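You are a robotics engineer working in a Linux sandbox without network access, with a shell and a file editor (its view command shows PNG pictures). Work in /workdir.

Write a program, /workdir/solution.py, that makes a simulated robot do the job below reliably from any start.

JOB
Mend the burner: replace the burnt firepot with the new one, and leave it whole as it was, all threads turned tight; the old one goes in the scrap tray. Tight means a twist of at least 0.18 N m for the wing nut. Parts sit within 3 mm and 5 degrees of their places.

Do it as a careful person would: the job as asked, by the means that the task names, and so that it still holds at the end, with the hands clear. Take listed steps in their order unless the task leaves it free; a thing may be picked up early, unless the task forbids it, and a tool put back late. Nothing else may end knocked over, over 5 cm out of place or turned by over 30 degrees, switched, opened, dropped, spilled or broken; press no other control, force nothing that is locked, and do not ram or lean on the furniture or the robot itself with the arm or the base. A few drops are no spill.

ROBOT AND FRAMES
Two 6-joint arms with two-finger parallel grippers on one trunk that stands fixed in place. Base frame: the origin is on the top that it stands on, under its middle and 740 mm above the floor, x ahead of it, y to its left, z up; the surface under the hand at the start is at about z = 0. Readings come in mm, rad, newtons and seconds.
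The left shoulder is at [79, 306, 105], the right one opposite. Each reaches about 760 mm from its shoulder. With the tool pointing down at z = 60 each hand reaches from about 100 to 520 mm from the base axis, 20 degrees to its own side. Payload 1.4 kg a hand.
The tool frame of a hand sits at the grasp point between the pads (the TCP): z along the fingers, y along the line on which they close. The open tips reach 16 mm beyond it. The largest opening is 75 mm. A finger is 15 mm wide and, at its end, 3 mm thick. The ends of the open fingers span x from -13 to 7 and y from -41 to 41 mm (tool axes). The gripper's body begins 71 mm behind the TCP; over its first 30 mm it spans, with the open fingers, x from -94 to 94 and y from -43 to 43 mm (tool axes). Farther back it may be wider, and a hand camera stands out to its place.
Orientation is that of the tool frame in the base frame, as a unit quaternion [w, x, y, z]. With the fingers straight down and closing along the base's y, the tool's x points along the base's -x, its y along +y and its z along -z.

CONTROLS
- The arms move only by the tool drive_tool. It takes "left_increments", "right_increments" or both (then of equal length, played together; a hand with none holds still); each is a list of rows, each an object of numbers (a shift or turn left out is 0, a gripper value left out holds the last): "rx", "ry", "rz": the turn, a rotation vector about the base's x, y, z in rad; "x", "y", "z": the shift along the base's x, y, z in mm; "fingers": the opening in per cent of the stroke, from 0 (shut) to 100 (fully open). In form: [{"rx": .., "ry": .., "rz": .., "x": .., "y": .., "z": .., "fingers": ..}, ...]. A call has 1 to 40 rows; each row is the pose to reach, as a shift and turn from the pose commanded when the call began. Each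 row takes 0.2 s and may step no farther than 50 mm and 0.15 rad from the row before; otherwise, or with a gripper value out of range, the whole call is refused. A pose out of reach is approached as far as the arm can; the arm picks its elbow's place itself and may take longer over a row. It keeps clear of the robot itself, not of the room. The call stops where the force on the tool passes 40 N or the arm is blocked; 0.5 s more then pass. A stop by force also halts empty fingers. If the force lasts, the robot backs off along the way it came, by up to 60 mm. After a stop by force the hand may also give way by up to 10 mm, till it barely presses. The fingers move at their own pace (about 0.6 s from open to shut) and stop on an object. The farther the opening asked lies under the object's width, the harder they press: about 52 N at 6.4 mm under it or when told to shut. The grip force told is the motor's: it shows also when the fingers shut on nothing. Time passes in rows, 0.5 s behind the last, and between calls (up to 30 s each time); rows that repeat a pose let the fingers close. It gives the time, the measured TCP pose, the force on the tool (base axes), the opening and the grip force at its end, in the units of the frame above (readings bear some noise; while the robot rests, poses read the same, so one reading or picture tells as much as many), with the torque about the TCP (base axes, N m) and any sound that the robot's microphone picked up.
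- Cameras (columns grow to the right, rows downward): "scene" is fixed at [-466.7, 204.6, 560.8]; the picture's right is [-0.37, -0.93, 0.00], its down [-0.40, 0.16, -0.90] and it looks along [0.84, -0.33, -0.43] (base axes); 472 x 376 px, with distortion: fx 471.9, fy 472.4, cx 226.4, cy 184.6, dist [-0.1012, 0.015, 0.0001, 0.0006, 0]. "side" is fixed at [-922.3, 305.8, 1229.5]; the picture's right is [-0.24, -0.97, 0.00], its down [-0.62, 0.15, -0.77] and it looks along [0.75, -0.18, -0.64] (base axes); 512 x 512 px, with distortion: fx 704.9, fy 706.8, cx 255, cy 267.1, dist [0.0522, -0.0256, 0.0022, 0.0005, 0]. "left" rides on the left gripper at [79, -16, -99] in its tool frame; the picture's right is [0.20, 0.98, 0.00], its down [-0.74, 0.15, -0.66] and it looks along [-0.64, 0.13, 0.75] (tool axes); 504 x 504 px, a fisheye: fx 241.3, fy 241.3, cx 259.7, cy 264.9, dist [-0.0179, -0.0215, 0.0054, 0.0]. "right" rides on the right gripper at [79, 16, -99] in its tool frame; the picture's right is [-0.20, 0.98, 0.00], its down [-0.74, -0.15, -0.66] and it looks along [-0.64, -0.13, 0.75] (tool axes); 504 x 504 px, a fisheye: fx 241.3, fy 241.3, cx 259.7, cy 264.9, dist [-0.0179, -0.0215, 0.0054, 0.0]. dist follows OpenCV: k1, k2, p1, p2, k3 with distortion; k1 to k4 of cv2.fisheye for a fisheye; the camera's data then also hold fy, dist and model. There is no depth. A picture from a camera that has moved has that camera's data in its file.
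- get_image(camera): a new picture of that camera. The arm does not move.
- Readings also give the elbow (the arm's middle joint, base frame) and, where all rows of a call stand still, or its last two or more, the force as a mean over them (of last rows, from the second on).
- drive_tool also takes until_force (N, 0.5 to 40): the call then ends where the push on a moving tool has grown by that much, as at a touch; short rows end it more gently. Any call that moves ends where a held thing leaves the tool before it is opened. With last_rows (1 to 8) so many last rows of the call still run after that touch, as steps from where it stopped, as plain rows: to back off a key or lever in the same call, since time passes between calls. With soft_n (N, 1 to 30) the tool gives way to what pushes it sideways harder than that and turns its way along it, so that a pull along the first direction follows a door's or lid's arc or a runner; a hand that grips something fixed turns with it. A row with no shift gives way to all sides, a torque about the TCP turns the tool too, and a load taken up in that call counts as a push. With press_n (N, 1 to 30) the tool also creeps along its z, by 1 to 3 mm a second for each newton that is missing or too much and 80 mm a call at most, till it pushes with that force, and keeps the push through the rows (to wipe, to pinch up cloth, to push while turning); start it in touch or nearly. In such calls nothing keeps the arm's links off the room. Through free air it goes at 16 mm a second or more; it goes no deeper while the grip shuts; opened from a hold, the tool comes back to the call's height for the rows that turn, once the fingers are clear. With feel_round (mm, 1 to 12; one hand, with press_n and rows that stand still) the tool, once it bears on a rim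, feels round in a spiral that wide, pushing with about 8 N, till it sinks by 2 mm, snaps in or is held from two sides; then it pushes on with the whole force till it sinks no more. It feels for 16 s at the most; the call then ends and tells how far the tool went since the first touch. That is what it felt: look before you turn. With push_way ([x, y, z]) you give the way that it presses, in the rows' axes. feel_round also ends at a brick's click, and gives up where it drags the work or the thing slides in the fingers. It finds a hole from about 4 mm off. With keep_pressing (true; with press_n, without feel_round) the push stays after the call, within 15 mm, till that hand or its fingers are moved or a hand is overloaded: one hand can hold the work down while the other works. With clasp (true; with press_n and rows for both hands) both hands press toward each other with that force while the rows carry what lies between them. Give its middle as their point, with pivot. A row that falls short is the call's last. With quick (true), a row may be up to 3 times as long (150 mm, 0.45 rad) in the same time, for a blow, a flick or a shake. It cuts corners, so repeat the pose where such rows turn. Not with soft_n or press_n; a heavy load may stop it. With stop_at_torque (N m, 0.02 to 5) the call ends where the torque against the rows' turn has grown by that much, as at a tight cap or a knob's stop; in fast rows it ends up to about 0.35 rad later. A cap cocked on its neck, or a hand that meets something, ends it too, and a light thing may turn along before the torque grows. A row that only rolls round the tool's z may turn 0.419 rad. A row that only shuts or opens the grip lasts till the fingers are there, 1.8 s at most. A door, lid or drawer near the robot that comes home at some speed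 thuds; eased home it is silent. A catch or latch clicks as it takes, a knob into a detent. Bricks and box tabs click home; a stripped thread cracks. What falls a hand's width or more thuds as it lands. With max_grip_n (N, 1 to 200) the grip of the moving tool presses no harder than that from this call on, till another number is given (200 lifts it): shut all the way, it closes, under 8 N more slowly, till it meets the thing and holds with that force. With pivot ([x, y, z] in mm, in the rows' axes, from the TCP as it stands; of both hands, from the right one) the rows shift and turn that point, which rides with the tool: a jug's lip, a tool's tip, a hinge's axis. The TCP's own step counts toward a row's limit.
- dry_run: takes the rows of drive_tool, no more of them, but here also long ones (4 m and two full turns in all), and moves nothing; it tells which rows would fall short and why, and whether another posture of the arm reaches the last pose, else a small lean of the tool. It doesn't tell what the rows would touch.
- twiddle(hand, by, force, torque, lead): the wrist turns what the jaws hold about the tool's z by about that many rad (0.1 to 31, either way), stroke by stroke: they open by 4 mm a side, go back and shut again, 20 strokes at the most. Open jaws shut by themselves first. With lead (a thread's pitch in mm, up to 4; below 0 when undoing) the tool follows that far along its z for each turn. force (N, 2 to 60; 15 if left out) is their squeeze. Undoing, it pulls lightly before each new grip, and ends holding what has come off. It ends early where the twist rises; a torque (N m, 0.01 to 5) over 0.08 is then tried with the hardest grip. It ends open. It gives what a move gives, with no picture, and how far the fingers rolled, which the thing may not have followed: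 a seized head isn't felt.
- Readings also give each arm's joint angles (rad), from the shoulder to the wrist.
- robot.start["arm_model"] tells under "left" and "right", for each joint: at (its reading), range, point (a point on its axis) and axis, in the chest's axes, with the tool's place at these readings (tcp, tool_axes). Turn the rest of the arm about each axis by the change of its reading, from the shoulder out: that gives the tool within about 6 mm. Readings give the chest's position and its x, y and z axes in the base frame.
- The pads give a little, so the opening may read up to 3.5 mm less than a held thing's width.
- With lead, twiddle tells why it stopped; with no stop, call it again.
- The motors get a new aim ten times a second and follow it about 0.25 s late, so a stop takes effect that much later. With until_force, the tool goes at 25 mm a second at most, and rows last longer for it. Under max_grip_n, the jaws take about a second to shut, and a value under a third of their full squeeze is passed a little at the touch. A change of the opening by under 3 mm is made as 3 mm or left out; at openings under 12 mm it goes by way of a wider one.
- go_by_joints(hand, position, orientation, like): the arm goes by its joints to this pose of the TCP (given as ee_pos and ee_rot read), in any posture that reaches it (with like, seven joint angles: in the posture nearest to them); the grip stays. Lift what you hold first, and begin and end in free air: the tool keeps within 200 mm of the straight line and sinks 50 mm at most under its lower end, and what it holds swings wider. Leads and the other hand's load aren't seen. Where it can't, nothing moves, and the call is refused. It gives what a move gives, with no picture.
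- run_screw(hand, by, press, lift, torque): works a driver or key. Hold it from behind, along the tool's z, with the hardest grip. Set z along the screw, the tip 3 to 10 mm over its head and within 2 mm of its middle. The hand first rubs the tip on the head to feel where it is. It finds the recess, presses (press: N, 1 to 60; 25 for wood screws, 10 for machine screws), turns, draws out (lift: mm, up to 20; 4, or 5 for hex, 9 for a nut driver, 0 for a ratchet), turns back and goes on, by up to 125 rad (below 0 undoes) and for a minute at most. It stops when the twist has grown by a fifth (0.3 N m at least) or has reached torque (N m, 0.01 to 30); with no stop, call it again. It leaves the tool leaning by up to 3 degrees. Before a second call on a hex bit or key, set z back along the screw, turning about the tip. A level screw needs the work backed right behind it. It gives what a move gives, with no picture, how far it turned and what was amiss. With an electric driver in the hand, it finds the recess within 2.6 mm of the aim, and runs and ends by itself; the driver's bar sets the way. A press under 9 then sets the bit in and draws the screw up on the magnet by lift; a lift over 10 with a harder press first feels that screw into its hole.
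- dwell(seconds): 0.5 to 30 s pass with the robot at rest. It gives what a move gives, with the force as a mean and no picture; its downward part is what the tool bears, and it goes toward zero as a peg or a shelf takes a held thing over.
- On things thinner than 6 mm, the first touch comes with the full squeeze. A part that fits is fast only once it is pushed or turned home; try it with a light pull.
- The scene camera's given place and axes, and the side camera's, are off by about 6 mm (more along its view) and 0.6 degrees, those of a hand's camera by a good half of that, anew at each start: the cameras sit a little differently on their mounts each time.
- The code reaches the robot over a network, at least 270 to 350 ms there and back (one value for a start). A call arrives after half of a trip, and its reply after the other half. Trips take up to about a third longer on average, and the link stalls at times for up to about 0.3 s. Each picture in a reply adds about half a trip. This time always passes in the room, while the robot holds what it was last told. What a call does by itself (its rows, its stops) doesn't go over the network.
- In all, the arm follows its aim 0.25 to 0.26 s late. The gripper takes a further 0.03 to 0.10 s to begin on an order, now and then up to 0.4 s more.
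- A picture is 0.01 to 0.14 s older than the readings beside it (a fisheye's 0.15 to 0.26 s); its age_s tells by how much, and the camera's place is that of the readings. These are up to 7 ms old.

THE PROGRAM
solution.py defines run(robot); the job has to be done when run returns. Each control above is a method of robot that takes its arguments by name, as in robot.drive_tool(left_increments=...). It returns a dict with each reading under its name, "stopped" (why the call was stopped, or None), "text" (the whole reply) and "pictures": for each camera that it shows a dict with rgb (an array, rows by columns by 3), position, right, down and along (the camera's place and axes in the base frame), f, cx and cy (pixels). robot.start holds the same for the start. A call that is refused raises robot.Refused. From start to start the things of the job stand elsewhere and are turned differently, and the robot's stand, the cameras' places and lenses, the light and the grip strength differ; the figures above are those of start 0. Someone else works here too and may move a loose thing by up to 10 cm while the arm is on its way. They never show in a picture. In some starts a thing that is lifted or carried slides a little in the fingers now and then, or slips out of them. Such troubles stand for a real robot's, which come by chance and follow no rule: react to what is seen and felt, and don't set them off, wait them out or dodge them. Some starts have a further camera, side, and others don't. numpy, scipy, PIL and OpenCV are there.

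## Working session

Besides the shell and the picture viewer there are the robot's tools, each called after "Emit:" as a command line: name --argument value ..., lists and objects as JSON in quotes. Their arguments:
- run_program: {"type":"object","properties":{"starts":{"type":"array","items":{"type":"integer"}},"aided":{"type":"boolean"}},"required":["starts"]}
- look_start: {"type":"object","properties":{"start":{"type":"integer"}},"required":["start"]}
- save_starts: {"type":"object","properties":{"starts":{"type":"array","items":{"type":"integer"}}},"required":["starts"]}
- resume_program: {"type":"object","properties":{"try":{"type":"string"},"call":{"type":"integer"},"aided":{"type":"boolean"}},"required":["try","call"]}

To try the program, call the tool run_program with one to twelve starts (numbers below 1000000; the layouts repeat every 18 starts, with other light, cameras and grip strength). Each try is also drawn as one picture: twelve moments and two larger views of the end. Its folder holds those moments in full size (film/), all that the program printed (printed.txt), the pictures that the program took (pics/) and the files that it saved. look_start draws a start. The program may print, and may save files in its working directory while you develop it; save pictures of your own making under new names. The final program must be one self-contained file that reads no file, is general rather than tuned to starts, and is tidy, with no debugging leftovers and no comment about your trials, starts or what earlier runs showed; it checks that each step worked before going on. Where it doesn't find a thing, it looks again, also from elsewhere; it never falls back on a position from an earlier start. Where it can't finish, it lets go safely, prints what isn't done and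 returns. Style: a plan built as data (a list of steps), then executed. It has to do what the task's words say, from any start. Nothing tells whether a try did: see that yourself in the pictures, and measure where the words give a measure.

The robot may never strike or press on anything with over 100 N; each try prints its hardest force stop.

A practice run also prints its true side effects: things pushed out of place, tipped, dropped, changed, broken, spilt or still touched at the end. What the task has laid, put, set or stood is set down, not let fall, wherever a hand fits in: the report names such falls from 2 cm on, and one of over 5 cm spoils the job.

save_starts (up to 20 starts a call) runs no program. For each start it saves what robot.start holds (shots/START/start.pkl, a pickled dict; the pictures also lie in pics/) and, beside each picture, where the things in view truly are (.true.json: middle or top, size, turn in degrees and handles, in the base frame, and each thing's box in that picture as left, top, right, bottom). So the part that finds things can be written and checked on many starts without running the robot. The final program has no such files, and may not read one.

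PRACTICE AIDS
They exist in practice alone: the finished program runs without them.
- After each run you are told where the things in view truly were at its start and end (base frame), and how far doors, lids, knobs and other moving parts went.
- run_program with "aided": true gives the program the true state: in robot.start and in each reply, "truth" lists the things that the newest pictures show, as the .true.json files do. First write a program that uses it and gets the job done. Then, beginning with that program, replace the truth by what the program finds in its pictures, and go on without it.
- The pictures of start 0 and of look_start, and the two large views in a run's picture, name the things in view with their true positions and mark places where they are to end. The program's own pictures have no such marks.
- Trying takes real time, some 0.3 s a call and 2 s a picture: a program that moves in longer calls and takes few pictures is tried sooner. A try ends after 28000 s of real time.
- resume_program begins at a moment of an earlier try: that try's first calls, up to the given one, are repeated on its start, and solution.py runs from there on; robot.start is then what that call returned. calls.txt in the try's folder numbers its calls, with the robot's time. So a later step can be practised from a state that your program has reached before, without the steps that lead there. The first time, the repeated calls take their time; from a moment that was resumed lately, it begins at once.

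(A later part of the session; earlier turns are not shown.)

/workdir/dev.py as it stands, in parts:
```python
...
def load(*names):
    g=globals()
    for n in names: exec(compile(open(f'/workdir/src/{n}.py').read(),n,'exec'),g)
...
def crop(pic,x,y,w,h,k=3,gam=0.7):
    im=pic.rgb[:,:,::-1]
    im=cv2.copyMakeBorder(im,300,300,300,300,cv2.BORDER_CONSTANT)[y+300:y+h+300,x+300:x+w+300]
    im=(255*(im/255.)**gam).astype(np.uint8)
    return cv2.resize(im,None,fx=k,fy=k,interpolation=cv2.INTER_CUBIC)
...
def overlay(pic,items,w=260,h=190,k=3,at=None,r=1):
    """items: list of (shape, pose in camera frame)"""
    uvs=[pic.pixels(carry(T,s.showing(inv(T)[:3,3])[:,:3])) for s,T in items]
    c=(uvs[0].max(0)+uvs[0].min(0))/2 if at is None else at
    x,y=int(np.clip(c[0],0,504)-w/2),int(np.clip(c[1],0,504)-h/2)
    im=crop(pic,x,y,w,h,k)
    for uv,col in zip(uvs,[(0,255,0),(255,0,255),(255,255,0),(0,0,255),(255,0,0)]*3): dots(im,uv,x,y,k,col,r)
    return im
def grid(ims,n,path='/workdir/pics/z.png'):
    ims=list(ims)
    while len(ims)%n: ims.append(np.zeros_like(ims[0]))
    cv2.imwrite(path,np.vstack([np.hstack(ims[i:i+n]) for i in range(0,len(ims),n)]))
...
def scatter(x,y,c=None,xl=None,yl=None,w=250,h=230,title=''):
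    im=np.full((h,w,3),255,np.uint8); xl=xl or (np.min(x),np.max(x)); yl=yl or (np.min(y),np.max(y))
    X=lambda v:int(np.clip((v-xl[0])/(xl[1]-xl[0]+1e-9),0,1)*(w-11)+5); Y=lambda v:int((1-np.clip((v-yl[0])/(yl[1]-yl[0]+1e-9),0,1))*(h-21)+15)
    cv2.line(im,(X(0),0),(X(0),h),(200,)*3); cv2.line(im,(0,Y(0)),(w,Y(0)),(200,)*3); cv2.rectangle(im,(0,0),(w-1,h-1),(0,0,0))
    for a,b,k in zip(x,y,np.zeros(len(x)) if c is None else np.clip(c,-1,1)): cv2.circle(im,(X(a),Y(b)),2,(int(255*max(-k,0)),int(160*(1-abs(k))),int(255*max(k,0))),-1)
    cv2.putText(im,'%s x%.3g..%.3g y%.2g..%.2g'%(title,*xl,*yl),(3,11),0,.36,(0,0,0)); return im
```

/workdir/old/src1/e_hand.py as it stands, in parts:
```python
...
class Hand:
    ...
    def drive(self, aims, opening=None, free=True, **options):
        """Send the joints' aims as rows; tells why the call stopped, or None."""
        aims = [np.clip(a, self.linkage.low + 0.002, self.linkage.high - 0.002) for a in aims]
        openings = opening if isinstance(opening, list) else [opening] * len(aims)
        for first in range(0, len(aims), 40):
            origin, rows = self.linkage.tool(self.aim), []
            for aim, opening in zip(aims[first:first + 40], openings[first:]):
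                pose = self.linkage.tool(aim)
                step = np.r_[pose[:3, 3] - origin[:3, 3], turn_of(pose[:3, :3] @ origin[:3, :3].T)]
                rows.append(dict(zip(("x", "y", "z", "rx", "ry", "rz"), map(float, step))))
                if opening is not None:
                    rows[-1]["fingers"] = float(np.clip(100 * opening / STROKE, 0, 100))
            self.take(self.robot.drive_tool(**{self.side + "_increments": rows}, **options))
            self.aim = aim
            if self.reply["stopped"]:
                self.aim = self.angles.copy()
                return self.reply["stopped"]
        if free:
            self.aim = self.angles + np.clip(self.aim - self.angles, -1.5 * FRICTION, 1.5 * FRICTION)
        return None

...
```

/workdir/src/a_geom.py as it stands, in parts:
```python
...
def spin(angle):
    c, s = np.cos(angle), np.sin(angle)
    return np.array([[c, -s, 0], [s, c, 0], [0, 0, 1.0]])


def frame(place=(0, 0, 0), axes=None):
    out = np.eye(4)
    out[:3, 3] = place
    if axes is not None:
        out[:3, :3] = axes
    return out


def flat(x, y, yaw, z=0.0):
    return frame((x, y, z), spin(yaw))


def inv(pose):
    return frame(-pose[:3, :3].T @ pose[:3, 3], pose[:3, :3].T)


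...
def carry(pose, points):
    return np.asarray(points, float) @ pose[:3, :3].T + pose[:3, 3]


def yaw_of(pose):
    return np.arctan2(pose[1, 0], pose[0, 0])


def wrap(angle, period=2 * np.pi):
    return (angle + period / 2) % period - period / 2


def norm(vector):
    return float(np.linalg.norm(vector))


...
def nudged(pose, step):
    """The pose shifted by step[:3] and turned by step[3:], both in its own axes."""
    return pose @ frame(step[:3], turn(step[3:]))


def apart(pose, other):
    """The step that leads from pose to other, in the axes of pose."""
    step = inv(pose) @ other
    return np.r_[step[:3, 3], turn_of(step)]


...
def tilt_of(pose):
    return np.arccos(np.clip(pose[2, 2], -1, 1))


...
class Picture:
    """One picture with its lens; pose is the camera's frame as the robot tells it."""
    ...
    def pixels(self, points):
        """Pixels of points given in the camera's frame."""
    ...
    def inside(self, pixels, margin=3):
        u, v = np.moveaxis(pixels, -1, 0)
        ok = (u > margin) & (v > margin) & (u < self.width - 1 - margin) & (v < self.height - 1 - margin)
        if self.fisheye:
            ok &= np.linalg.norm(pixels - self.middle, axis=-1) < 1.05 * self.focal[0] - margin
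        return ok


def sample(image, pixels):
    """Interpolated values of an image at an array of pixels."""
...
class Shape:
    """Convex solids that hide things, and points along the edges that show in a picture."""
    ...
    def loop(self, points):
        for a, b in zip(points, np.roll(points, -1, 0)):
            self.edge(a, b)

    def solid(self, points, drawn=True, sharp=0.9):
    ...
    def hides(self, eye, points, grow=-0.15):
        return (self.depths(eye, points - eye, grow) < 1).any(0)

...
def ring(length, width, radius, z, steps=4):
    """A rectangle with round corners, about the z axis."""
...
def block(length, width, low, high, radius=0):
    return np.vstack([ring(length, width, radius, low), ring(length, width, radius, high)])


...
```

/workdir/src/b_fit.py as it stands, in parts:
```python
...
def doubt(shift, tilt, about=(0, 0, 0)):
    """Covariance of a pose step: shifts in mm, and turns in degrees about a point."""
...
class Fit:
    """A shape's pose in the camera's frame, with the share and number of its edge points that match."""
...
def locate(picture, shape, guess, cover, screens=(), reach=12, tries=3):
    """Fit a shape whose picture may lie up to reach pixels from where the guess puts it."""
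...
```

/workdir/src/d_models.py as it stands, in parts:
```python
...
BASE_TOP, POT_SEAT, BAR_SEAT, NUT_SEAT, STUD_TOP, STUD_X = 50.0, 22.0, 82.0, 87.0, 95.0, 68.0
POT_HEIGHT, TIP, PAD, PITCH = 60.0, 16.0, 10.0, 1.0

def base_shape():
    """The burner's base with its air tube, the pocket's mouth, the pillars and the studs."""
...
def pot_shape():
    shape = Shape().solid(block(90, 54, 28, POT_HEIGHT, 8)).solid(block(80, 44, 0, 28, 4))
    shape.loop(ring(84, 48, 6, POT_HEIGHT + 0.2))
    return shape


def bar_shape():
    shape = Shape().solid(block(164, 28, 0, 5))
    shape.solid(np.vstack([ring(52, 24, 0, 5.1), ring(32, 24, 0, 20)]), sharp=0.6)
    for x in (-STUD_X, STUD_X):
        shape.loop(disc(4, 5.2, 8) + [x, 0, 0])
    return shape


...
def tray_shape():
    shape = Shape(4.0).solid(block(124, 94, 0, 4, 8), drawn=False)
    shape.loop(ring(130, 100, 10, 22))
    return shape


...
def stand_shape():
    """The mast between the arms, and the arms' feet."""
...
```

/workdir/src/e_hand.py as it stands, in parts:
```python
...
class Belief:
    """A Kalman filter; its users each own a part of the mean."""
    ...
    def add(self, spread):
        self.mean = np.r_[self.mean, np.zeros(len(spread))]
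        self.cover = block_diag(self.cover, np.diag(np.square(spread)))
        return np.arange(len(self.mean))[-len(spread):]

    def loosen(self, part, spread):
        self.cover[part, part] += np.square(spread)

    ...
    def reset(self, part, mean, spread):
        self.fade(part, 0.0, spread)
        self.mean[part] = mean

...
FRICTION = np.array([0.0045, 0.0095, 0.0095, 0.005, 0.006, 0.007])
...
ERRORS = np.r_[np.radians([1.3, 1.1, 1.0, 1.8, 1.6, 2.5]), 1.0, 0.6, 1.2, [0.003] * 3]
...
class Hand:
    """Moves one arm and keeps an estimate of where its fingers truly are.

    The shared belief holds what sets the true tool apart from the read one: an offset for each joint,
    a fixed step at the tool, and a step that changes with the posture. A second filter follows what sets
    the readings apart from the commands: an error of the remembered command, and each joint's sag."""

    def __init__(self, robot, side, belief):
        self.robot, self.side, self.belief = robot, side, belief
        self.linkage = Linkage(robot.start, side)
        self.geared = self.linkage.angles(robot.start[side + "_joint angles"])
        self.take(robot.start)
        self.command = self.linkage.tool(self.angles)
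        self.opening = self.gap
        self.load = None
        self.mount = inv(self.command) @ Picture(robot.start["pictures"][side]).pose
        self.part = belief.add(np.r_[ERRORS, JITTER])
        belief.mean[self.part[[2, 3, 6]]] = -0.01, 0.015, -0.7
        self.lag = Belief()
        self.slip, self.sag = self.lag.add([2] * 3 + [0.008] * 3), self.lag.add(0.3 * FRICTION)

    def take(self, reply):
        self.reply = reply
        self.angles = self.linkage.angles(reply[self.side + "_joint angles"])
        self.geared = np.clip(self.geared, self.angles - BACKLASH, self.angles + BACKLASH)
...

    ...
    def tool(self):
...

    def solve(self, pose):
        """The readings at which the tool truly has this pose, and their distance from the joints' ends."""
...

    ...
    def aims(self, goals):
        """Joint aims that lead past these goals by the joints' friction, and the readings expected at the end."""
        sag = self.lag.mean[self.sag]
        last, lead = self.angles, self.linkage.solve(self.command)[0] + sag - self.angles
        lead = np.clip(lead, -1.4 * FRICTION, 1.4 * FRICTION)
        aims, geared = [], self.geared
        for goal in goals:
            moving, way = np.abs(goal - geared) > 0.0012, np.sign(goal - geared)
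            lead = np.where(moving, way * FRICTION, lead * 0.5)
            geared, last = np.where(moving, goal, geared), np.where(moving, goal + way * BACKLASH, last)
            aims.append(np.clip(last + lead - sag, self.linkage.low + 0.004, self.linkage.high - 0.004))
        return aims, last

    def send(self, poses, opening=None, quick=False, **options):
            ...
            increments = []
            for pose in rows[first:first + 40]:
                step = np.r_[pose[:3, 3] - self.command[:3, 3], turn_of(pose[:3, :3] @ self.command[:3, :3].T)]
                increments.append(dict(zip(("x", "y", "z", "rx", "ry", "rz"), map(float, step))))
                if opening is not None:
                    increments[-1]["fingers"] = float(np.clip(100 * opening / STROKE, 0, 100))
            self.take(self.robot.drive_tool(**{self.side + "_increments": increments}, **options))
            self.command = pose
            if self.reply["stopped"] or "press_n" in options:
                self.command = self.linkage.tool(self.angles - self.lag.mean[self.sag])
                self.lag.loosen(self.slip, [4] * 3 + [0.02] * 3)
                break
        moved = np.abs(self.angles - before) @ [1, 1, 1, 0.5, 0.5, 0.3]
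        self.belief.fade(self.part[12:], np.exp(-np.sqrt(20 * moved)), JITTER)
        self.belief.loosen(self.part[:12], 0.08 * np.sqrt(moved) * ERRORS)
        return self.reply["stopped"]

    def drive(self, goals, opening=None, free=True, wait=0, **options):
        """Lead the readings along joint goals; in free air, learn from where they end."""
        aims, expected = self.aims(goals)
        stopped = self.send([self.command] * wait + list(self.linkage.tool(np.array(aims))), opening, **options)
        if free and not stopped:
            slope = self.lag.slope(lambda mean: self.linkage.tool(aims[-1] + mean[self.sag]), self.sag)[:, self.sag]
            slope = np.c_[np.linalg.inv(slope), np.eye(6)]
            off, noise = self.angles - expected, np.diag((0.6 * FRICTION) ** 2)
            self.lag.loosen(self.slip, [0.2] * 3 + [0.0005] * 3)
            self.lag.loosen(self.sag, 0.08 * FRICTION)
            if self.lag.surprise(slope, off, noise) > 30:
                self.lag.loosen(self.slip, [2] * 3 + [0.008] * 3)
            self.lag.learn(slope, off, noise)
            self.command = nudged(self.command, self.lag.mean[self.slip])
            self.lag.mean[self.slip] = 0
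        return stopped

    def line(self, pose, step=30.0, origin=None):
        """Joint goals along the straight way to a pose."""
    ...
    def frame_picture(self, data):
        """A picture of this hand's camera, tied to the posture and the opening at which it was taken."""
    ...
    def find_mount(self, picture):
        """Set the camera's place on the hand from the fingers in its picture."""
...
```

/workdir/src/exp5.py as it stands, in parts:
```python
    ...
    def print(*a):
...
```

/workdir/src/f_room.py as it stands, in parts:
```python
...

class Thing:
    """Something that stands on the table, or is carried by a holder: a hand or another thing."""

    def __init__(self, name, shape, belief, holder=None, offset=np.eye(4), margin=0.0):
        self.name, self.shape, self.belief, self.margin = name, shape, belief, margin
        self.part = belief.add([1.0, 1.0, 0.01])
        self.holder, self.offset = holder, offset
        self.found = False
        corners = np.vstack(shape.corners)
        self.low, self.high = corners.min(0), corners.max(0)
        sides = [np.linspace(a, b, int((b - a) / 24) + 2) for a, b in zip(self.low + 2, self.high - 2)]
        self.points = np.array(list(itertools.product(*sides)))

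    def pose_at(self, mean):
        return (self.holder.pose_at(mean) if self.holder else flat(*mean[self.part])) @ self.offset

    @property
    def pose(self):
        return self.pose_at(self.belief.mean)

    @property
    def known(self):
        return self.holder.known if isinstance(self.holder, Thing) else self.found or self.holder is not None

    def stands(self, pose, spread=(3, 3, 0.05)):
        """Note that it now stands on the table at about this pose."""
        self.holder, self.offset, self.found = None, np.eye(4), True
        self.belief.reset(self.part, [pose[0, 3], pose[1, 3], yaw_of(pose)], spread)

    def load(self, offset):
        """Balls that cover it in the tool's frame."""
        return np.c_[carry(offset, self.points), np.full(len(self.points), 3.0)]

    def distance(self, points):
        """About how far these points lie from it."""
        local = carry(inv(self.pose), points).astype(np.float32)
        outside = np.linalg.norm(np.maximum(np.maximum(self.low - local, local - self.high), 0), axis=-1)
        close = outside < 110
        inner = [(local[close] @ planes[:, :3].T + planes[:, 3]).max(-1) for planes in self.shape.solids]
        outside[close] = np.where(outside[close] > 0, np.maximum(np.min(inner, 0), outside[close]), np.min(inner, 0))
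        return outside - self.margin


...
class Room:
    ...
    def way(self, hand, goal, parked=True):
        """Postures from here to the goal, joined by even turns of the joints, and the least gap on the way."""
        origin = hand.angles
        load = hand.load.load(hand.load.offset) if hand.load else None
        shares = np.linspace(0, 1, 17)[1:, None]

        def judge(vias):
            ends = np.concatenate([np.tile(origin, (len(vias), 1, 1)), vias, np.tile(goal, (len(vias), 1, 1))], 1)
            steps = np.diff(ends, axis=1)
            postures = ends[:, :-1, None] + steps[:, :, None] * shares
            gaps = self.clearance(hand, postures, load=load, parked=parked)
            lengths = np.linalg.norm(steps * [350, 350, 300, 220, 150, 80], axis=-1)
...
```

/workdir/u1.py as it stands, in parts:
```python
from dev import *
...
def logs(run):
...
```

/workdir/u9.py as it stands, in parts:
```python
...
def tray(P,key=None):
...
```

```bash
cd /workdir && cat > v2.py <<'E'
from u7 import *
fs=[f for f in F if f['name']=='scrap tray']
print(len(fs),[(f['run'] if 'run' in f else '') for f in fs][:3], fs[0].keys())
sel=fs[::max(1,len(fs)//9)][:9]
grid([overlay(f['pic'],[(tray_shape(),f['poses']['scrap tray'][0])],200,140,2.5,r=.7) for f in sel],3)
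E
python v2.py; python -c "
import json
print([t for t in json.load(open('/workdir/shots/0/pics/000_scene.true.json'))['things'] if 'tray' in t['name'] or 'goal' in t['name']])"
```

```text
16 ['008_start0', '008_start0', '008_start0'] dict_keys(['run', 'i', 'side', 'name', 'mount', 'gap', 'angles', 'mean', 'poses', 'key', 'data', 'truth', 'pic'])
[{'name': 'scrap tray', 'top': [455.0, -184.0, 4.0], 'size': [124.0, 94.0], 'yaw': 11.0}, {'name': 'scrap tray', 'centre': [455.0, -184.0, 11.0], 'size': [130.0, 100.0, 22.0], 'yaw': 11.0, 'tilt': 0, 'foot_top_z': [0.0, 22.0], 'box': [204, 195, 255, 228]}]
```

View /workdir/pics/z.png

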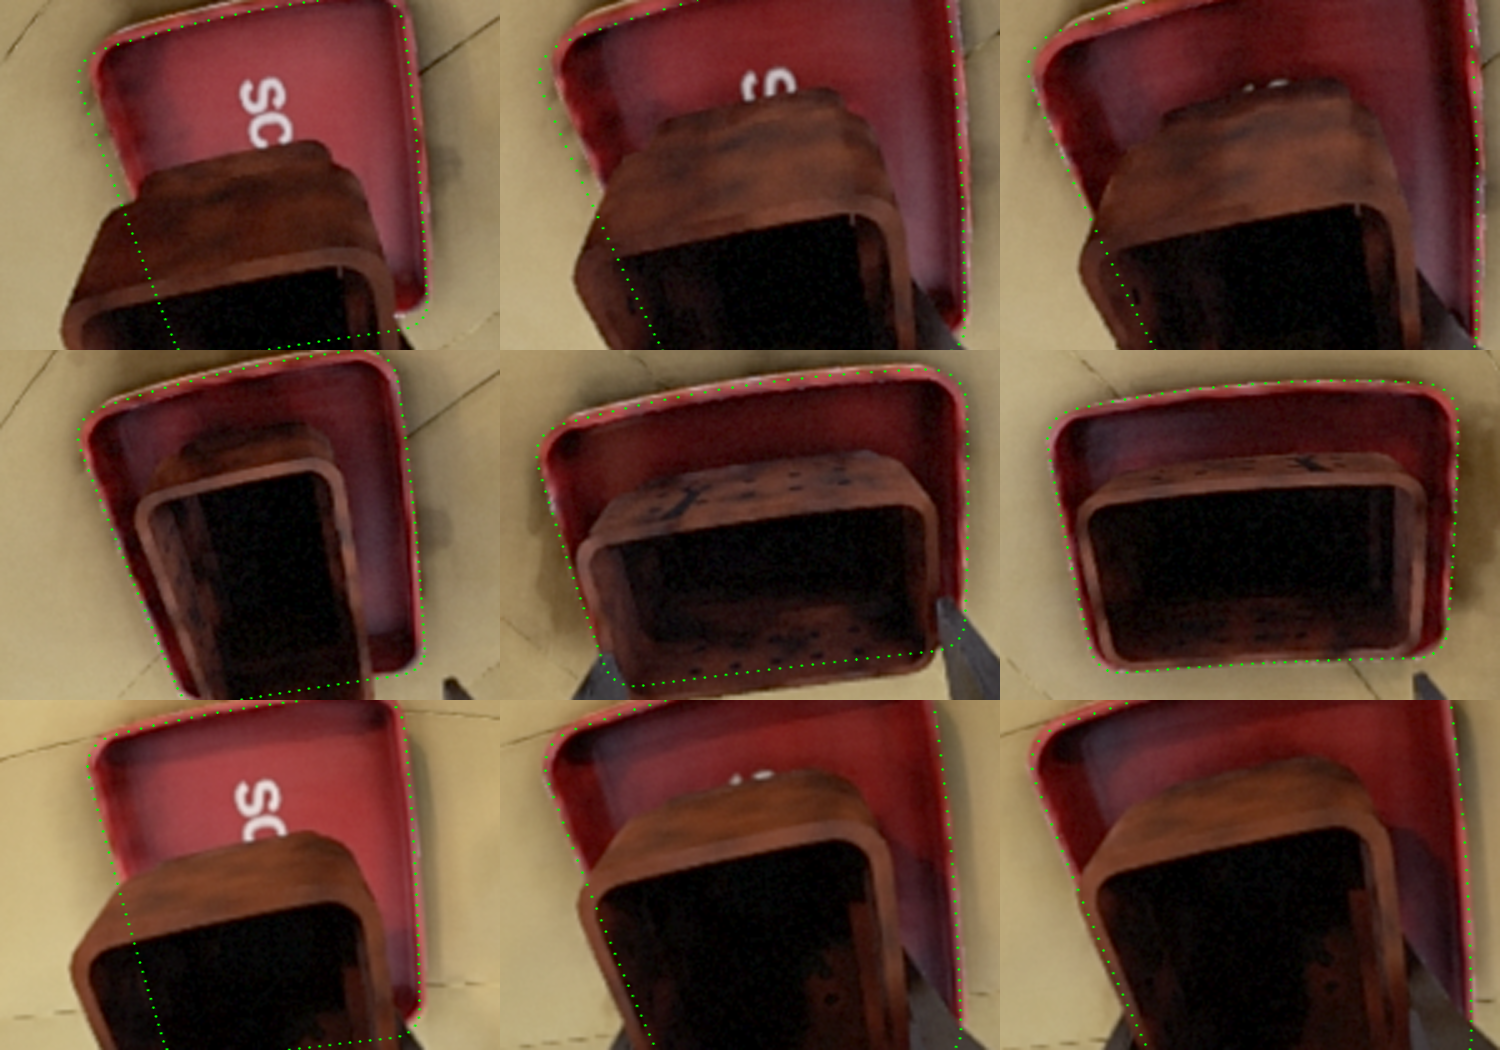

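```bash
cd /workdir && cat > v3.py <<'E'
from u1 import *
def tint(p):
    lg=np.log(cv2.GaussianBlur(p.rgb.astype(np.float32),(0,0),0.9)+6)
    return np.dstack([lg[...,0]-lg[...,1],lg[...,1]-lg[...,2],lg[...,:2].mean(-1)])
def table_colour(pics):
    g=np.stack(np.meshgrid(np.arange(100,560,8.),np.arange(-320,321,8.),[0.]),-1).reshape(-1,3); v=[]
    for p in pics:
        uv=p.pixels(carry(inv(p.pose),g)); v.append(sample(tint(p),uv[p.inside(uv)]))
    v=np.vstack(v); v=v[v[:,2]>np.log(60)]
    H,ex,ey=np.histogram2d(v[:,0],v[:,1],[np.arange(-.5,1,.02),np.arange(-.5,1.5,.04)],weights=np.hypot(v[:,0],v[:,1])**2)
    i,j=np.unravel_index(cv2.GaussianBlur(H,(0,0),1.5).argmax(),H.shape); c=np.array([ex[i]+.01,ey[j]+.02])
    return np.median(v[np.hypot(*((v[:,:2]-c)/[.06,.12]).T)<1],0)
def show(p,c):
    d=tint(p)-c; 
    t=np.exp(-.5*((d[...,0]/.075)**2+(d[...,1]/np.where(d[...,1]<0,.3*c[1],.3))**2+(np.minimum(d[...,2]+.5,0)/.35)**2)**2)
    red=np.clip((d[...,0]-.3)/.2,0,1)*np.clip((.25-c[1]-d[...,1])/.15,0,1)
    return (np.dstack([t*0,t,red])*255).astype(np.uint8)
if __name__=='__main__':
  ims=[]
  for s in (0,1,2,3,5,6,8,10,11,13):
    L=logs(f'007_start{s}'); pics=[Picture(r['pictures'][k['camera']]) for n,k,r in L if n=='get_image']
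    a=0 if s in (0,1,4,7,10,11,13) else 9
    c=table_colour(pics[a:a+9]); print(s,c,[round(float(table_colour([p])[2]),2) for p in pics[a+2:a+5]])
    p=pics[a+4]; ims+=[crop(p,60,0,400,230,1,.8),show(p,c)[:230,60:460]]
  grid(ims,4)
E
python v3.py
```

```text
0 [0.19 0.46 4.94] [5.04, 4.78, 4.99]
1 [0.17 0.48 4.93] [4.98, 4.79, 5.01]
2 [0.22 0.52 4.91] [4.98, 4.75, 5.08]
3 [0.2  0.52 4.93] [4.92, 4.74, 5.03]
5 [0.18 0.51 5.13] [5.18, 4.88, 5.21]
6 [0.17 0.48 5.04] [5.08, 4.82, 5.09]
8 [0.18 0.61 5.04] [5.09, 4.81, 5.04]
10 [0.17 0.52 5.12] [5.15, 4.99, 5.21]
11 [0.14 0.52 5.11] [5.15, 5.1, 5.17]
13 [0.15 0.47 5.04] [5.13, 4.93, 5.11]
```

View /workdir/pics/z.png

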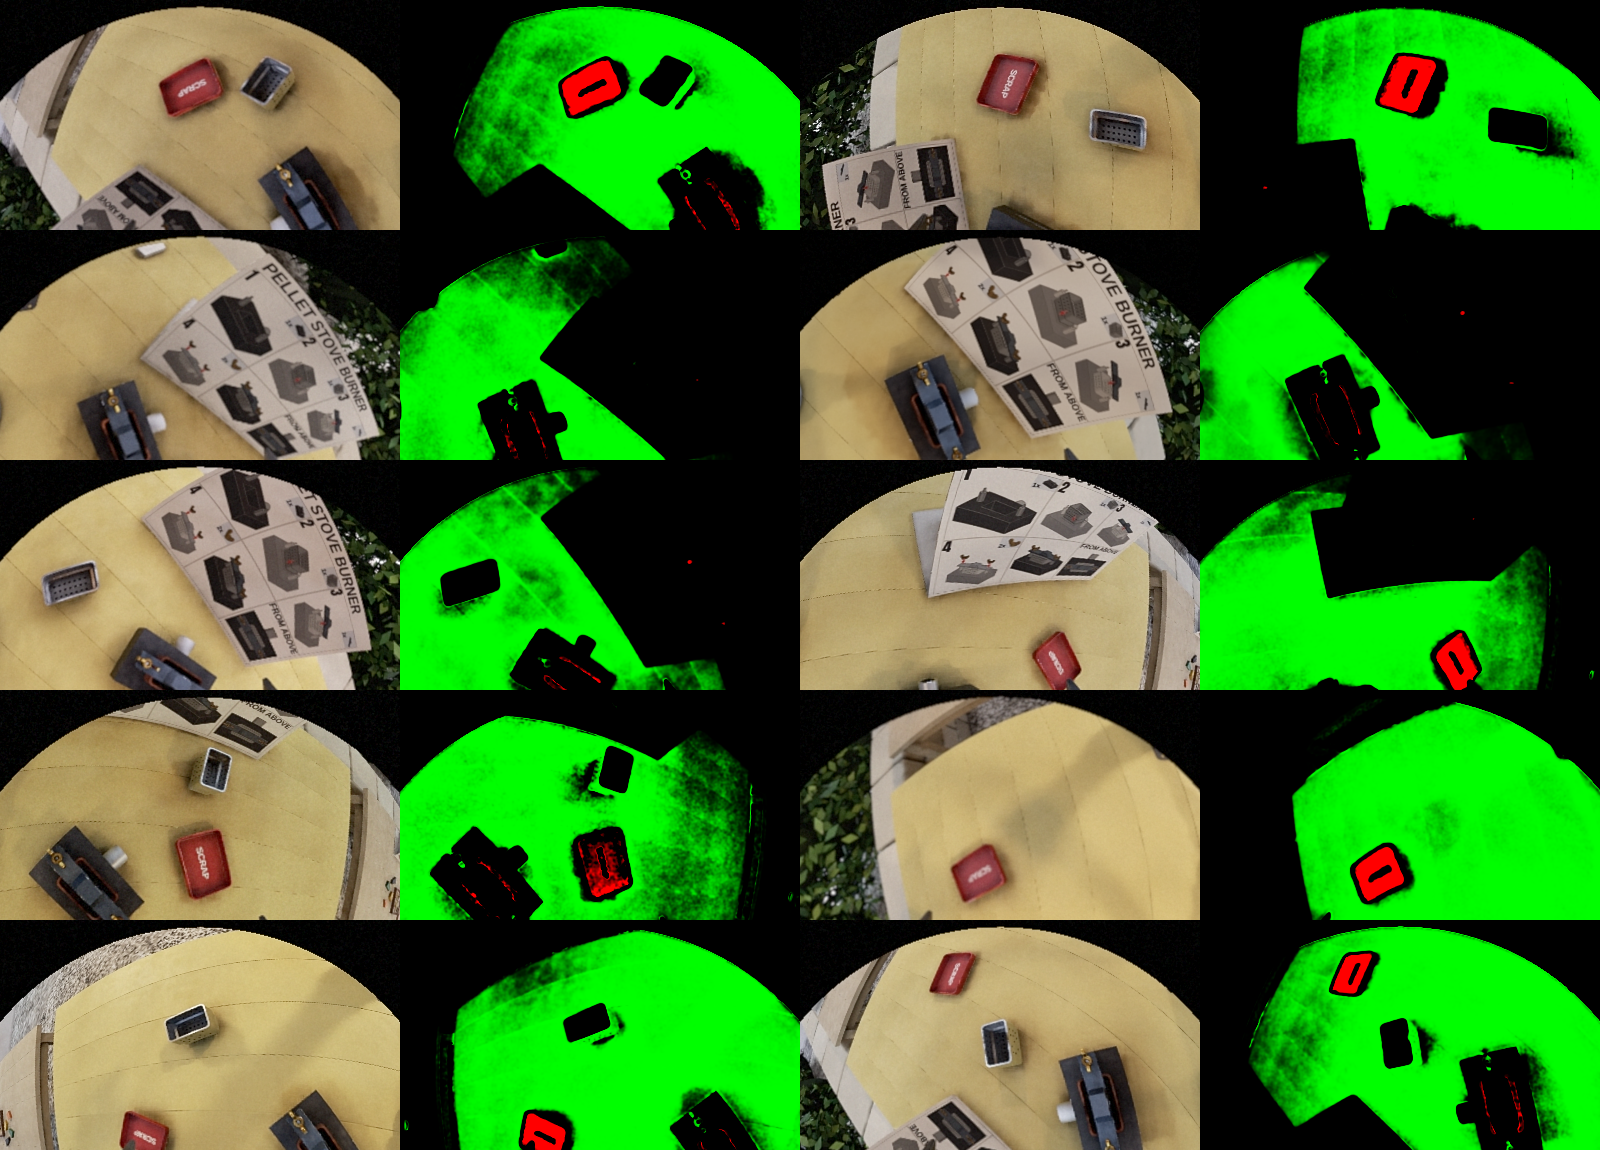

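```bash
cd /workdir && cat > v4.py <<'E'
from u7 import *
def ramp(v,a,b): return np.clip((v-a)/(b-a),0,1)
def classes(p):
    r,g,b=np.moveaxis(np.log(cv2.GaussianBlur(p.rgb.astype(np.float32),(0,0),0.9)+6),-1,0)
    warm,yellow=r-g,g-b
    likely=(warm>0)&(warm<.4)&(yellow>.25)&(g>4)
    w,y,l=[np.median(v[likely]) for v in (warm,yellow,g)]
    table=ramp(yellow,.5*y,.7*y)*ramp(abs(warm-w),.25,.15)*ramp(g-l,-1.5,-1.1)
    red=ramp(warm-w,.3,.45)
    return table,red,g
fs=[f for f in F if f['name'] in('wing nut','baffle bar') and f['poses'][f['key']][1] is None]
print(len(fs)); ims=[]
for f in fs[::max(1,len(fs)//15)][:15]:
    p=f['pic']; T=f['poses'][f['key']][0]; uv=p.pixels(T[:3,3]); x,y=int(np.clip(uv[0]-60,0,380)),int(np.clip(uv[1]-45,0,410))
    t,r,g=classes(p); m=cv2.medianBlur((g*40).astype(np.uint8),41)/40
    v=(np.dstack([ramp(abs(g-m),.1,.4),t,r])*255).astype(np.uint8)
    ims+=[crop(p,x,y,120,90,2,.8),cv2.resize(v[y:y+90,x:x+120],None,fx=2,fy=2)]
grid(ims,6)
E
python v4.py
```

```text
65
```

View /workdir/pics/z.png

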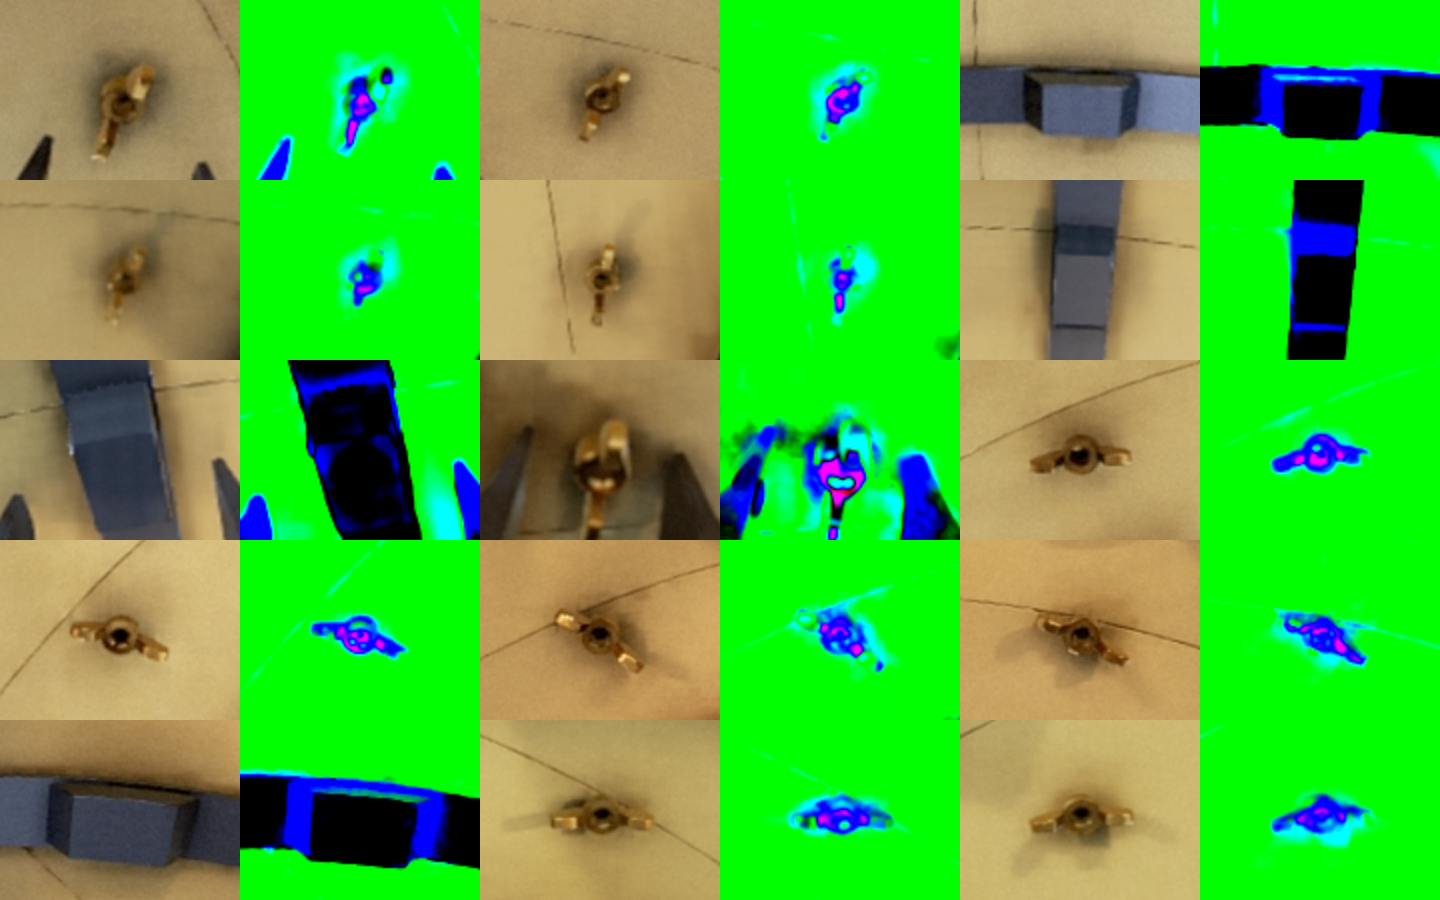

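```bash
cd /workdir && mkdir -p old/v1 && cp src/*.py old/v1/ && python - <<'E'
import re
p='src/e_hand.py'; s=open(p).read()
s=s.replace('''    a fixed step at the tool, and a step that changes with the posture. A second filter follows what sets
    the readings apart from the commands: an error of the remembered command, and each joint's sag."""''','''    a fixed step at the tool, and a step that changes with the posture. The hand itself follows what sets
    the readings apart from the commands: each joint's friction, backlash and sag."""''')
s=s.replace('''        self.lag = Belief()
        self.slip, self.sag = self.lag.add([2] * 3 + [0.008] * 3), self.lag.add(0.3 * FRICTION)
''','')
s=s.replace('''        self.load = None
        self.mount''','''        self.load = None
        self.sag = np.zeros(6)
        self.mount''')
s=s.replace('''        sag = self.lag.mean[self.sag]
        last, lead = self.angles, self.linkage.solve(self.command)[0] + sag - self.angles''','''        last, lead = self.angles, self.linkage.solve(self.command)[0] + self.sag - self.angles''')
s=s.replace("last + lead - sag,","last + lead - self.sag,")
s=s.replace('''            if self.reply["stopped"] or "press_n" in options:
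                self.command = self.linkage.tool(self.angles - self.lag.mean[self.sag])
                self.lag.loosen(self.slip, [4] * 3 + [0.02] * 3)
                break''','''            if self.reply["stopped"]:
                self.command = self.linkage.tool(self.angles)
                break''')
s=s.replace('''        self.belief.loosen(self.part[:12], 0.08 * np.sqrt(moved) * ERRORS)
''','''        self.belief.loosen(self.part[:12], 0.03 * np.sqrt(moved) * ERRORS)
''')
a=s.index("            slope = self.lag.slope("); b=s.index("        return stopped\n\n    def line")
s=s[:a]+'''            off = self.angles - expected
            self.sag += np.clip(off - 0.75 * np.clip(off, -0.7 * FRICTION, 0.7 * FRICTION), -0.015, 0.015)
'''+s[b:]
open(p,'w').write(s)

p='src/d_models.py'; s=open(p).read()
s=s.replace('''    shape = Shape(4.0).solid(block(124, 94, 0, 4, 8), drawn=False)
    shape.loop(ring(130, 100, 10, 22))
''','''    shape = Shape(4.0).solid(block(124, 94, 0, TRAY_FLOOR, 8), drawn=False)
    shape.loop(ring(130, 100, 10, 22))
    shape.loop(ring(124, 94, 7, 22))
''').replace("POT_HEIGHT, TIP, PAD, PITCH = 60.0, 16.0, 10.0, 1.0","POT_HEIGHT, TRAY_FLOOR, PAD, PITCH = 60.0, 4.0, 10.0, 1.0")
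open(p,'w').write(s)

p='src/f_room.py'; s=open(p).read()
a=s.index("class Thing:"); b=s.index("    def load(self, offset):")
s=s[:a]+'''class Thing:
    """Something that stands on the table, or is carried by a holder: a hand or another thing.

    patch is the length, width and height of the top by which it is picked out from the table."""

    def __init__(self, name, shape, belief, patch=None, red=False, margin=0.0):
        self.name, self.shape, self.belief = name, shape, belief
        self.patch, self.red, self.margin = patch, red, margin
        self.part = belief.add(np.zeros(6))
        self.holder, self.offset, self.found = None, np.eye(4), False
        self.seen_from = None
        corners = np.vstack(shape.corners)
        self.low, self.high = corners.min(0), corners.max(0)
        sides = [np.linspace(a, b, int((b - a) / 24) + 2) for a, b in zip(self.low + 2, self.high - 2)]
        self.points = np.array(list(itertools.product(*sides)))

    def pose_at(self, mean):
        pose = nudged(self.offset, mean[self.part])
        return self.holder.pose_at(mean) @ pose if self.holder else pose

    @property
    def pose(self):
        return self.pose_at(self.belief.mean)

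    @property
    def local(self):
        """Its pose in the frame of its holder."""
        return nudged(self.offset, self.belief.mean[self.part])

    @property
    def known(self):
        return self.holder.known if isinstance(self.holder, Thing) else self.found

    def set(self, holder, offset, shift=0.0, tilt=0.0):
        """Note that it is now at this offset from the holder (None: the table), give or take mm and degrees."""
        self.holder, self.offset, self.found, self.seen_from = holder, offset, True, None
        self.belief.reset(self.part, 0, np.r_[np.broadcast_to(shift, 3), np.radians(np.broadcast_to(tilt, 3))])

'''+s[b:]
s=s.replace("hand.load.load(hand.load.offset)","hand.load.load(hand.load.local)")
open(p,'w').write(s)
E
cat > src/g_sight.py <<'E'
# ---------------------------------------------------------------- finding the things

TABLE_SPAN = np.array([[0.0, -760.0], [920.0, 760.0]])


def ramp(values, zero, one):
    return np.clip((values - zero) / (one - zero), 0, 1)


def colours(picture):
    """For each pixel, how much it looks like the yellow table, and like the red tray."""
    if not hasattr(picture, "classes"):
        r, g, b = np.moveaxis(np.log(cv2.GaussianBlur(picture.rgb.astype(np.float32), (0, 0), 0.9) + 6), -1, 0)
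        warm, yellow = r - g, g - b
        likely = (warm > 0) & (warm < 0.4) & (yellow > 0.25) & (g > 4)
        w, y, lit = [np.median(v[likely]) for v in (warm, yellow, g)] if likely.sum() > 500 else (0.2, 0.5, 5.0)
        table = ramp(yellow, 0.5 * y, 0.7 * y) * ramp(abs(warm - w), 0.25, 0.15) * ramp(g - lit, -1.5, -1.1)
        picture.classes = np.dstack([table, ramp(warm - w, 0.3, 0.45)]).astype(np.float32)
    return picture.classes


def colours_at(picture, camera, points):
    """The two colour classes at points of the base frame, and whether the points are in the picture."""
    pixels = picture.pixels(carry(inv(camera), points))
    table, red = np.moveaxis(sample(colours(picture), pixels), -1, 0)
    return table, red, picture.inside(pixels)


def plane(span, step, height=0.0):
    """A grid of points over a span of x and y."""
    axes = [np.arange(low, high + step / 2, step) for low, high in zip(*span)]
    return np.stack(np.meshgrid(*axes, [height], indexing="ij"), -1)[:, :, 0]


def stencil(length, width, yaw, step, reach, middle=(0, 0)):
    """A turned rectangle on a grid of this step, with soft edges."""
    reach = step * np.ceil(reach / step)
    local = plane([(-reach, -reach), (reach, reach)], step) @ spin(yaw)
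    beyond = (np.abs(local[..., :2] - middle) - [length / 2, width / 2]).max(-1)
    return ramp(beyond, step / 2, -step / 2).astype(np.float32)


def mean_under(layer, weights):
    return cv2.filter2D(layer.astype(np.float32), -1, weights / weights.sum(), borderType=cv2.BORDER_CONSTANT)


def patches(picture, camera, thing, span):
    """Poses on the table at which the picture shows a patch of the thing's size amid bare table, best first."""
    length, width, height = thing.patch
    step, border = np.clip(width / 12, 2.5, 7), 8 + 0.15 * width
    top = plane(span, step, height)
    table, red, shown = colours_at(picture, camera, top)
    below, _, shown_below = colours_at(picture, camera, top * [1, 1, 0])
    inner = np.where(shown, red if thing.red else (1 - table) * (1 - 0.4 * red), 0.3)
    outer = np.maximum(np.where(shown, table, 0.3), below * shown_below)
    yaws = np.arange(0, np.pi, np.pi / 18 if length > width else np.pi)
    scores = []
    for yaw in yaws:
        own, near, far = (stencil(length + k * border, width + k * border, yaw, step, 0.7 * length + 2 * border)
                          for k in (-0.2, 1, 3))
        scores.append(mean_under(inner, own) * mean_under(outer, far - near))
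    best = np.max(scores, 0)
    peaks = np.argwhere((best == cv2.dilate(best, np.ones((9, 9)))) & (best > 0.35))
    peaks = sorted(map(tuple, peaks), key=lambda cell: -best[cell])
    return [flat(*top[cell][:2], yaws[np.argmax([score[cell] for score in scores])]) for cell in peaks]


class Eyes:
    """Draws what is known of the things, and of the hands that look at them, out of pictures."""

    def __init__(self, belief, things):
        self.belief, self.things = belief, things
        self.overviews = []

    def scenery(self, picture, thing):
        """The thing's shape with the larger parts on it, and all else that may hide it."""
        shape, back = Shape().add(thing.shape), inv(picture.pose_at(self.belief.mean))
        screens = [(picture.fingers, inv(picture.hand.mount), 1.5)]
        for other in self.things:
            if other.holder is thing and other.patch[1] > 20:
                shape.add(other.shape, other.local)
            elif other is not thing and other.known:
                screens.append((other.shape, back @ other.pose, -0.3 if other is thing.holder else 1.0))
        return shape, screens

    def view(self, picture, thing):
        """The thing's expected pose in the camera's frame, and how that changes with the belief."""
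        def pose_at(mean):
            return inv(picture.pose_at(mean)) @ thing.pose_at(mean)

        parts = np.r_[picture.hand.part, thing.part, thing.holder.part if isinstance(thing.holder, Thing) else []]
        return pose_at(self.belief.mean), self.belief.slope(pose_at, parts.astype(int))

    def expected(self, picture, thing):
        """The best fit near the pose that the thing is believed to have."""
        guess, slope = self.view(picture, thing)
        cover = slope @ self.belief.cover @ slope.T
        spread = np.sqrt(np.diag(cover))
        shape, screens = self.scenery(picture, thing)
        reach = int(np.clip(6 + 700 * spread[:3].max() / norm(guess[:3, 3]), 8, 60))
        turns = np.arange(1, min(2 * spread[5], np.pi / 2) * thing.high[0] / 5 + 0.5) * 5 / thing.high[0]
        loose = 4 * cover + doubt(1.0, 0.5, thing.high * [0, 0, 0.7])
        fits = [locate(picture, shape, nudged(guess, [0, 0, 0, 0, 0, yaw]), loose, screens, reach)
                for yaw in np.r_[0, turns, -turns]]
        return max(fits, key=lambda fit: fit.merit)

    def elsewhere(self, picture, thing):
        """The best fit among the patches that may be the thing: near its last place, if it had one."""
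        camera = picture.pose_at(self.belief.mean)
        span = thing.pose[:2, 3] + np.outer([-1, 1], [150 + thing.high[0]] * 2) if thing.known else TABLE_SPAN
        shape, screens = self.scenery(picture, thing)
        top = frame((0, 0, thing.patch[2]))
        guesses = [inv(camera) @ pose for pose in patches(picture, camera, thing, span)]
        guesses = [guess for guess in guesses if not any(
            screen.hides(inv(place)[:3, 3], (inv(place) @ guess @ top)[None, :3, 3], 4.0)[0]
            for screen, place, _ in screens)]
        turns = np.arange(0, np.pi, np.pi / 10) if thing.patch[0] == thing.patch[1] else [0, 0.08, -0.08]
        halves = (0, np.pi) if abs(thing.low[1] + thing.high[1]) > 5 else (0,)
        loose = doubt([12, 12, 10], [3, 3, 8], top[:3, 3])
        fits = [locate(picture, shape, nudged(guess, [0, 0, 0, 0, 0, a + b]), loose, screens, 8, 2)
                for guess in guesses[:3] for a in turns for b in halves]
        return max(fits, key=lambda fit: fit.merit, default=Fit(np.eye(4)))

    def learn(self, picture, thing, fit):
        guess, slope = self.view(picture, thing)
        noise = 4 * fit.cover + doubt(0.1, 0.05, thing.high * [0, 0, 0.7])
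        self.belief.learn(slope, apart(guess, fit.pose), noise)
E
cat > w1.py <<'E'
from dev import *
load('f_room','g_sight')
class R: pass
def setup(L):
    r=R(); r.start=L[0][2]; B=Belief(); H={k:Hand(r,k,B) for k in('left','right')}
    for k,h in H.items(): h.find_mount(h.frame_picture(r.start['pictures'][k]))
    T=dict(burner=Thing('burner base',base_shape(),B,(180,104,50)),old=Thing('burnt firepot',pot_shape(),B,(88,52,60)),bar=Thing('baffle bar',bar_shape(),B,(164,28,5)),
      new=Thing('new firepot',pot_shape(),B,(88,52,60)),tray=Thing('scrap tray',tray_shape(),B,(130,100,22),red=True),stand=Thing('stand',stand_shape(),B))
    T['stand'].set(None,np.eye(4)); T['old'].set(T['burner'],frame((0,0,22))); T['bar'].set(T['burner'],frame((0,0,82)))
    return B,H,T,Eyes(B,list(T.values()))
def alltruth(L):
    th={}
    for n,k,r in L:
        for t in r.get('truth',[]):
            if 'centre' in t: th[t['name']]=flat(*t['centre'][:2],np.radians(t['yaw']))@frame((0,-15*(t['name']=='burner base'),0))
    return th
if __name__=='__main__':
  out=[]
  for s in map(int,sys.argv[1:]):
    L=pickle.load(open(f'runs/007_start{s}/log.pkl','rb')); B,H,T,E=setup(L); th=alltruth(L); j=0; t0=time.time()
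    for n,k,r in L[1:]:
        if n!='get_image':
            for h in H.values(): h.take(r)
            continue
        h=H[k['camera']]; p=h.frame_picture(r['pictures'][k['camera']])
        for key in('burner','tray','new'):
            t=T[key]; f=E.elsewhere(p,t)
            if f.count:
                P=p.pose_at(B.mean)@f.pose; d=inv(th[t.name])@P
                out.append((s,j,key,f.share,f.count,f.cost,norm(d[:2,3]),np.degrees(wrap(yaw_of(d),np.pi*(1+(key=='burner')))),P[2,3],np.degrees(tilt_of(P)),norm(f.pose[:3,3])))
        j+=1
    print(s,time.time()-t0)
  pickle.dump(out,open(f'/tmp/w1_{sys.argv[1]}.pkl','wb'))
E
export OMP_NUM_THREADS=1 OPENBLAS_NUM_THREADS=1; python w1.py 0 1 2 3 4 5 & python w1.py 6 7 8 10 11 13; wait
cat > w2.py <<'E'
from dev import *
o=pickle.load(open('/tmp/w1_0.pkl','rb'))+pickle.load(open('/tmp/w1_6.pkl','rb')); ims=[]
for key in('burner','tray','new'):
    a=np.array([x[:2]+x[3:] for x in o if x[2]==key]); c=np.where(a[:,5]>70,1,np.where(abs(a[:,6])>12,0,-1))
    ims.append(scatter(a[:,2],a[:,3],c,(0,1),w=500,h=400,title=key))
    print(key,[int(((a[:,1]==j)&(c<0)&(a[:,2]>.55)).sum()) for j in range(18)], [int(((a[:,0]==s)&(c<0)&(a[:,2]>.55)).sum()) for s in np.unique(a[:,0])])
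grid(ims,3)
E
python w2.py
```

```text
Traceback (most recent call last):
  File "/workdir/w1.py", line 20, in <module>
    L=pickle.load(open(f'runs/007_start{s}/log.pkl','rb')); B,H,T,E=setup(L); th=alltruth(L); j=0; t0=time.time()
                                                                    ~~~~~^^^
  File "/workdir/w1.py", line 7, in setup
    T=dict(burner=Thing('burner base',base_shape(),B,(180,104,50)),old=Thing('burnt firepot',pot_shape(),B,(88,52,60)),bar=Thing('baffle bar',bar_shape(),B,(164,28,5)),
                  ^^^^^
NameError: name 'Thing' is not defined. Did you mean: 'ring'?
Traceback (most recent call last):
  File "/workdir/w1.py", line 20, in <module>
    L=pickle.load(open(f'runs/007_start{s}/log.pkl','rb')); B,H,T,E=setup(L); th=alltruth(L); j=0; t0=time.time()
                                                                    ~~~~~^^^
  File "/workdir/w1.py", line 7, in setup
    T=dict(burner=Thing('burner base',base_shape(),B,(180,104,50)),old=Thing('burnt firepot',pot_shape(),B,(88,52,60)),bar=Thing('baffle bar',bar_shape(),B,(164,28,5)),
                  ^^^^^
NameError: name 'Thing' is not defined. Did you mean: 'ring'?
Traceback (most recent call last):
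  File "/workdir/w2.py", line 2, in <module>
    o=pickle.load(open('/tmp/w1_0.pkl','rb'))+pickle.load(open('/tmp/w1_6.pkl','rb')); ims=[]
                  ~~~~^^^^^^^^^^^^^^^^^^^^^^
FileNotFoundError: [Errno 2] No such file or directory: '/tmp/w1_0.pkl'
```

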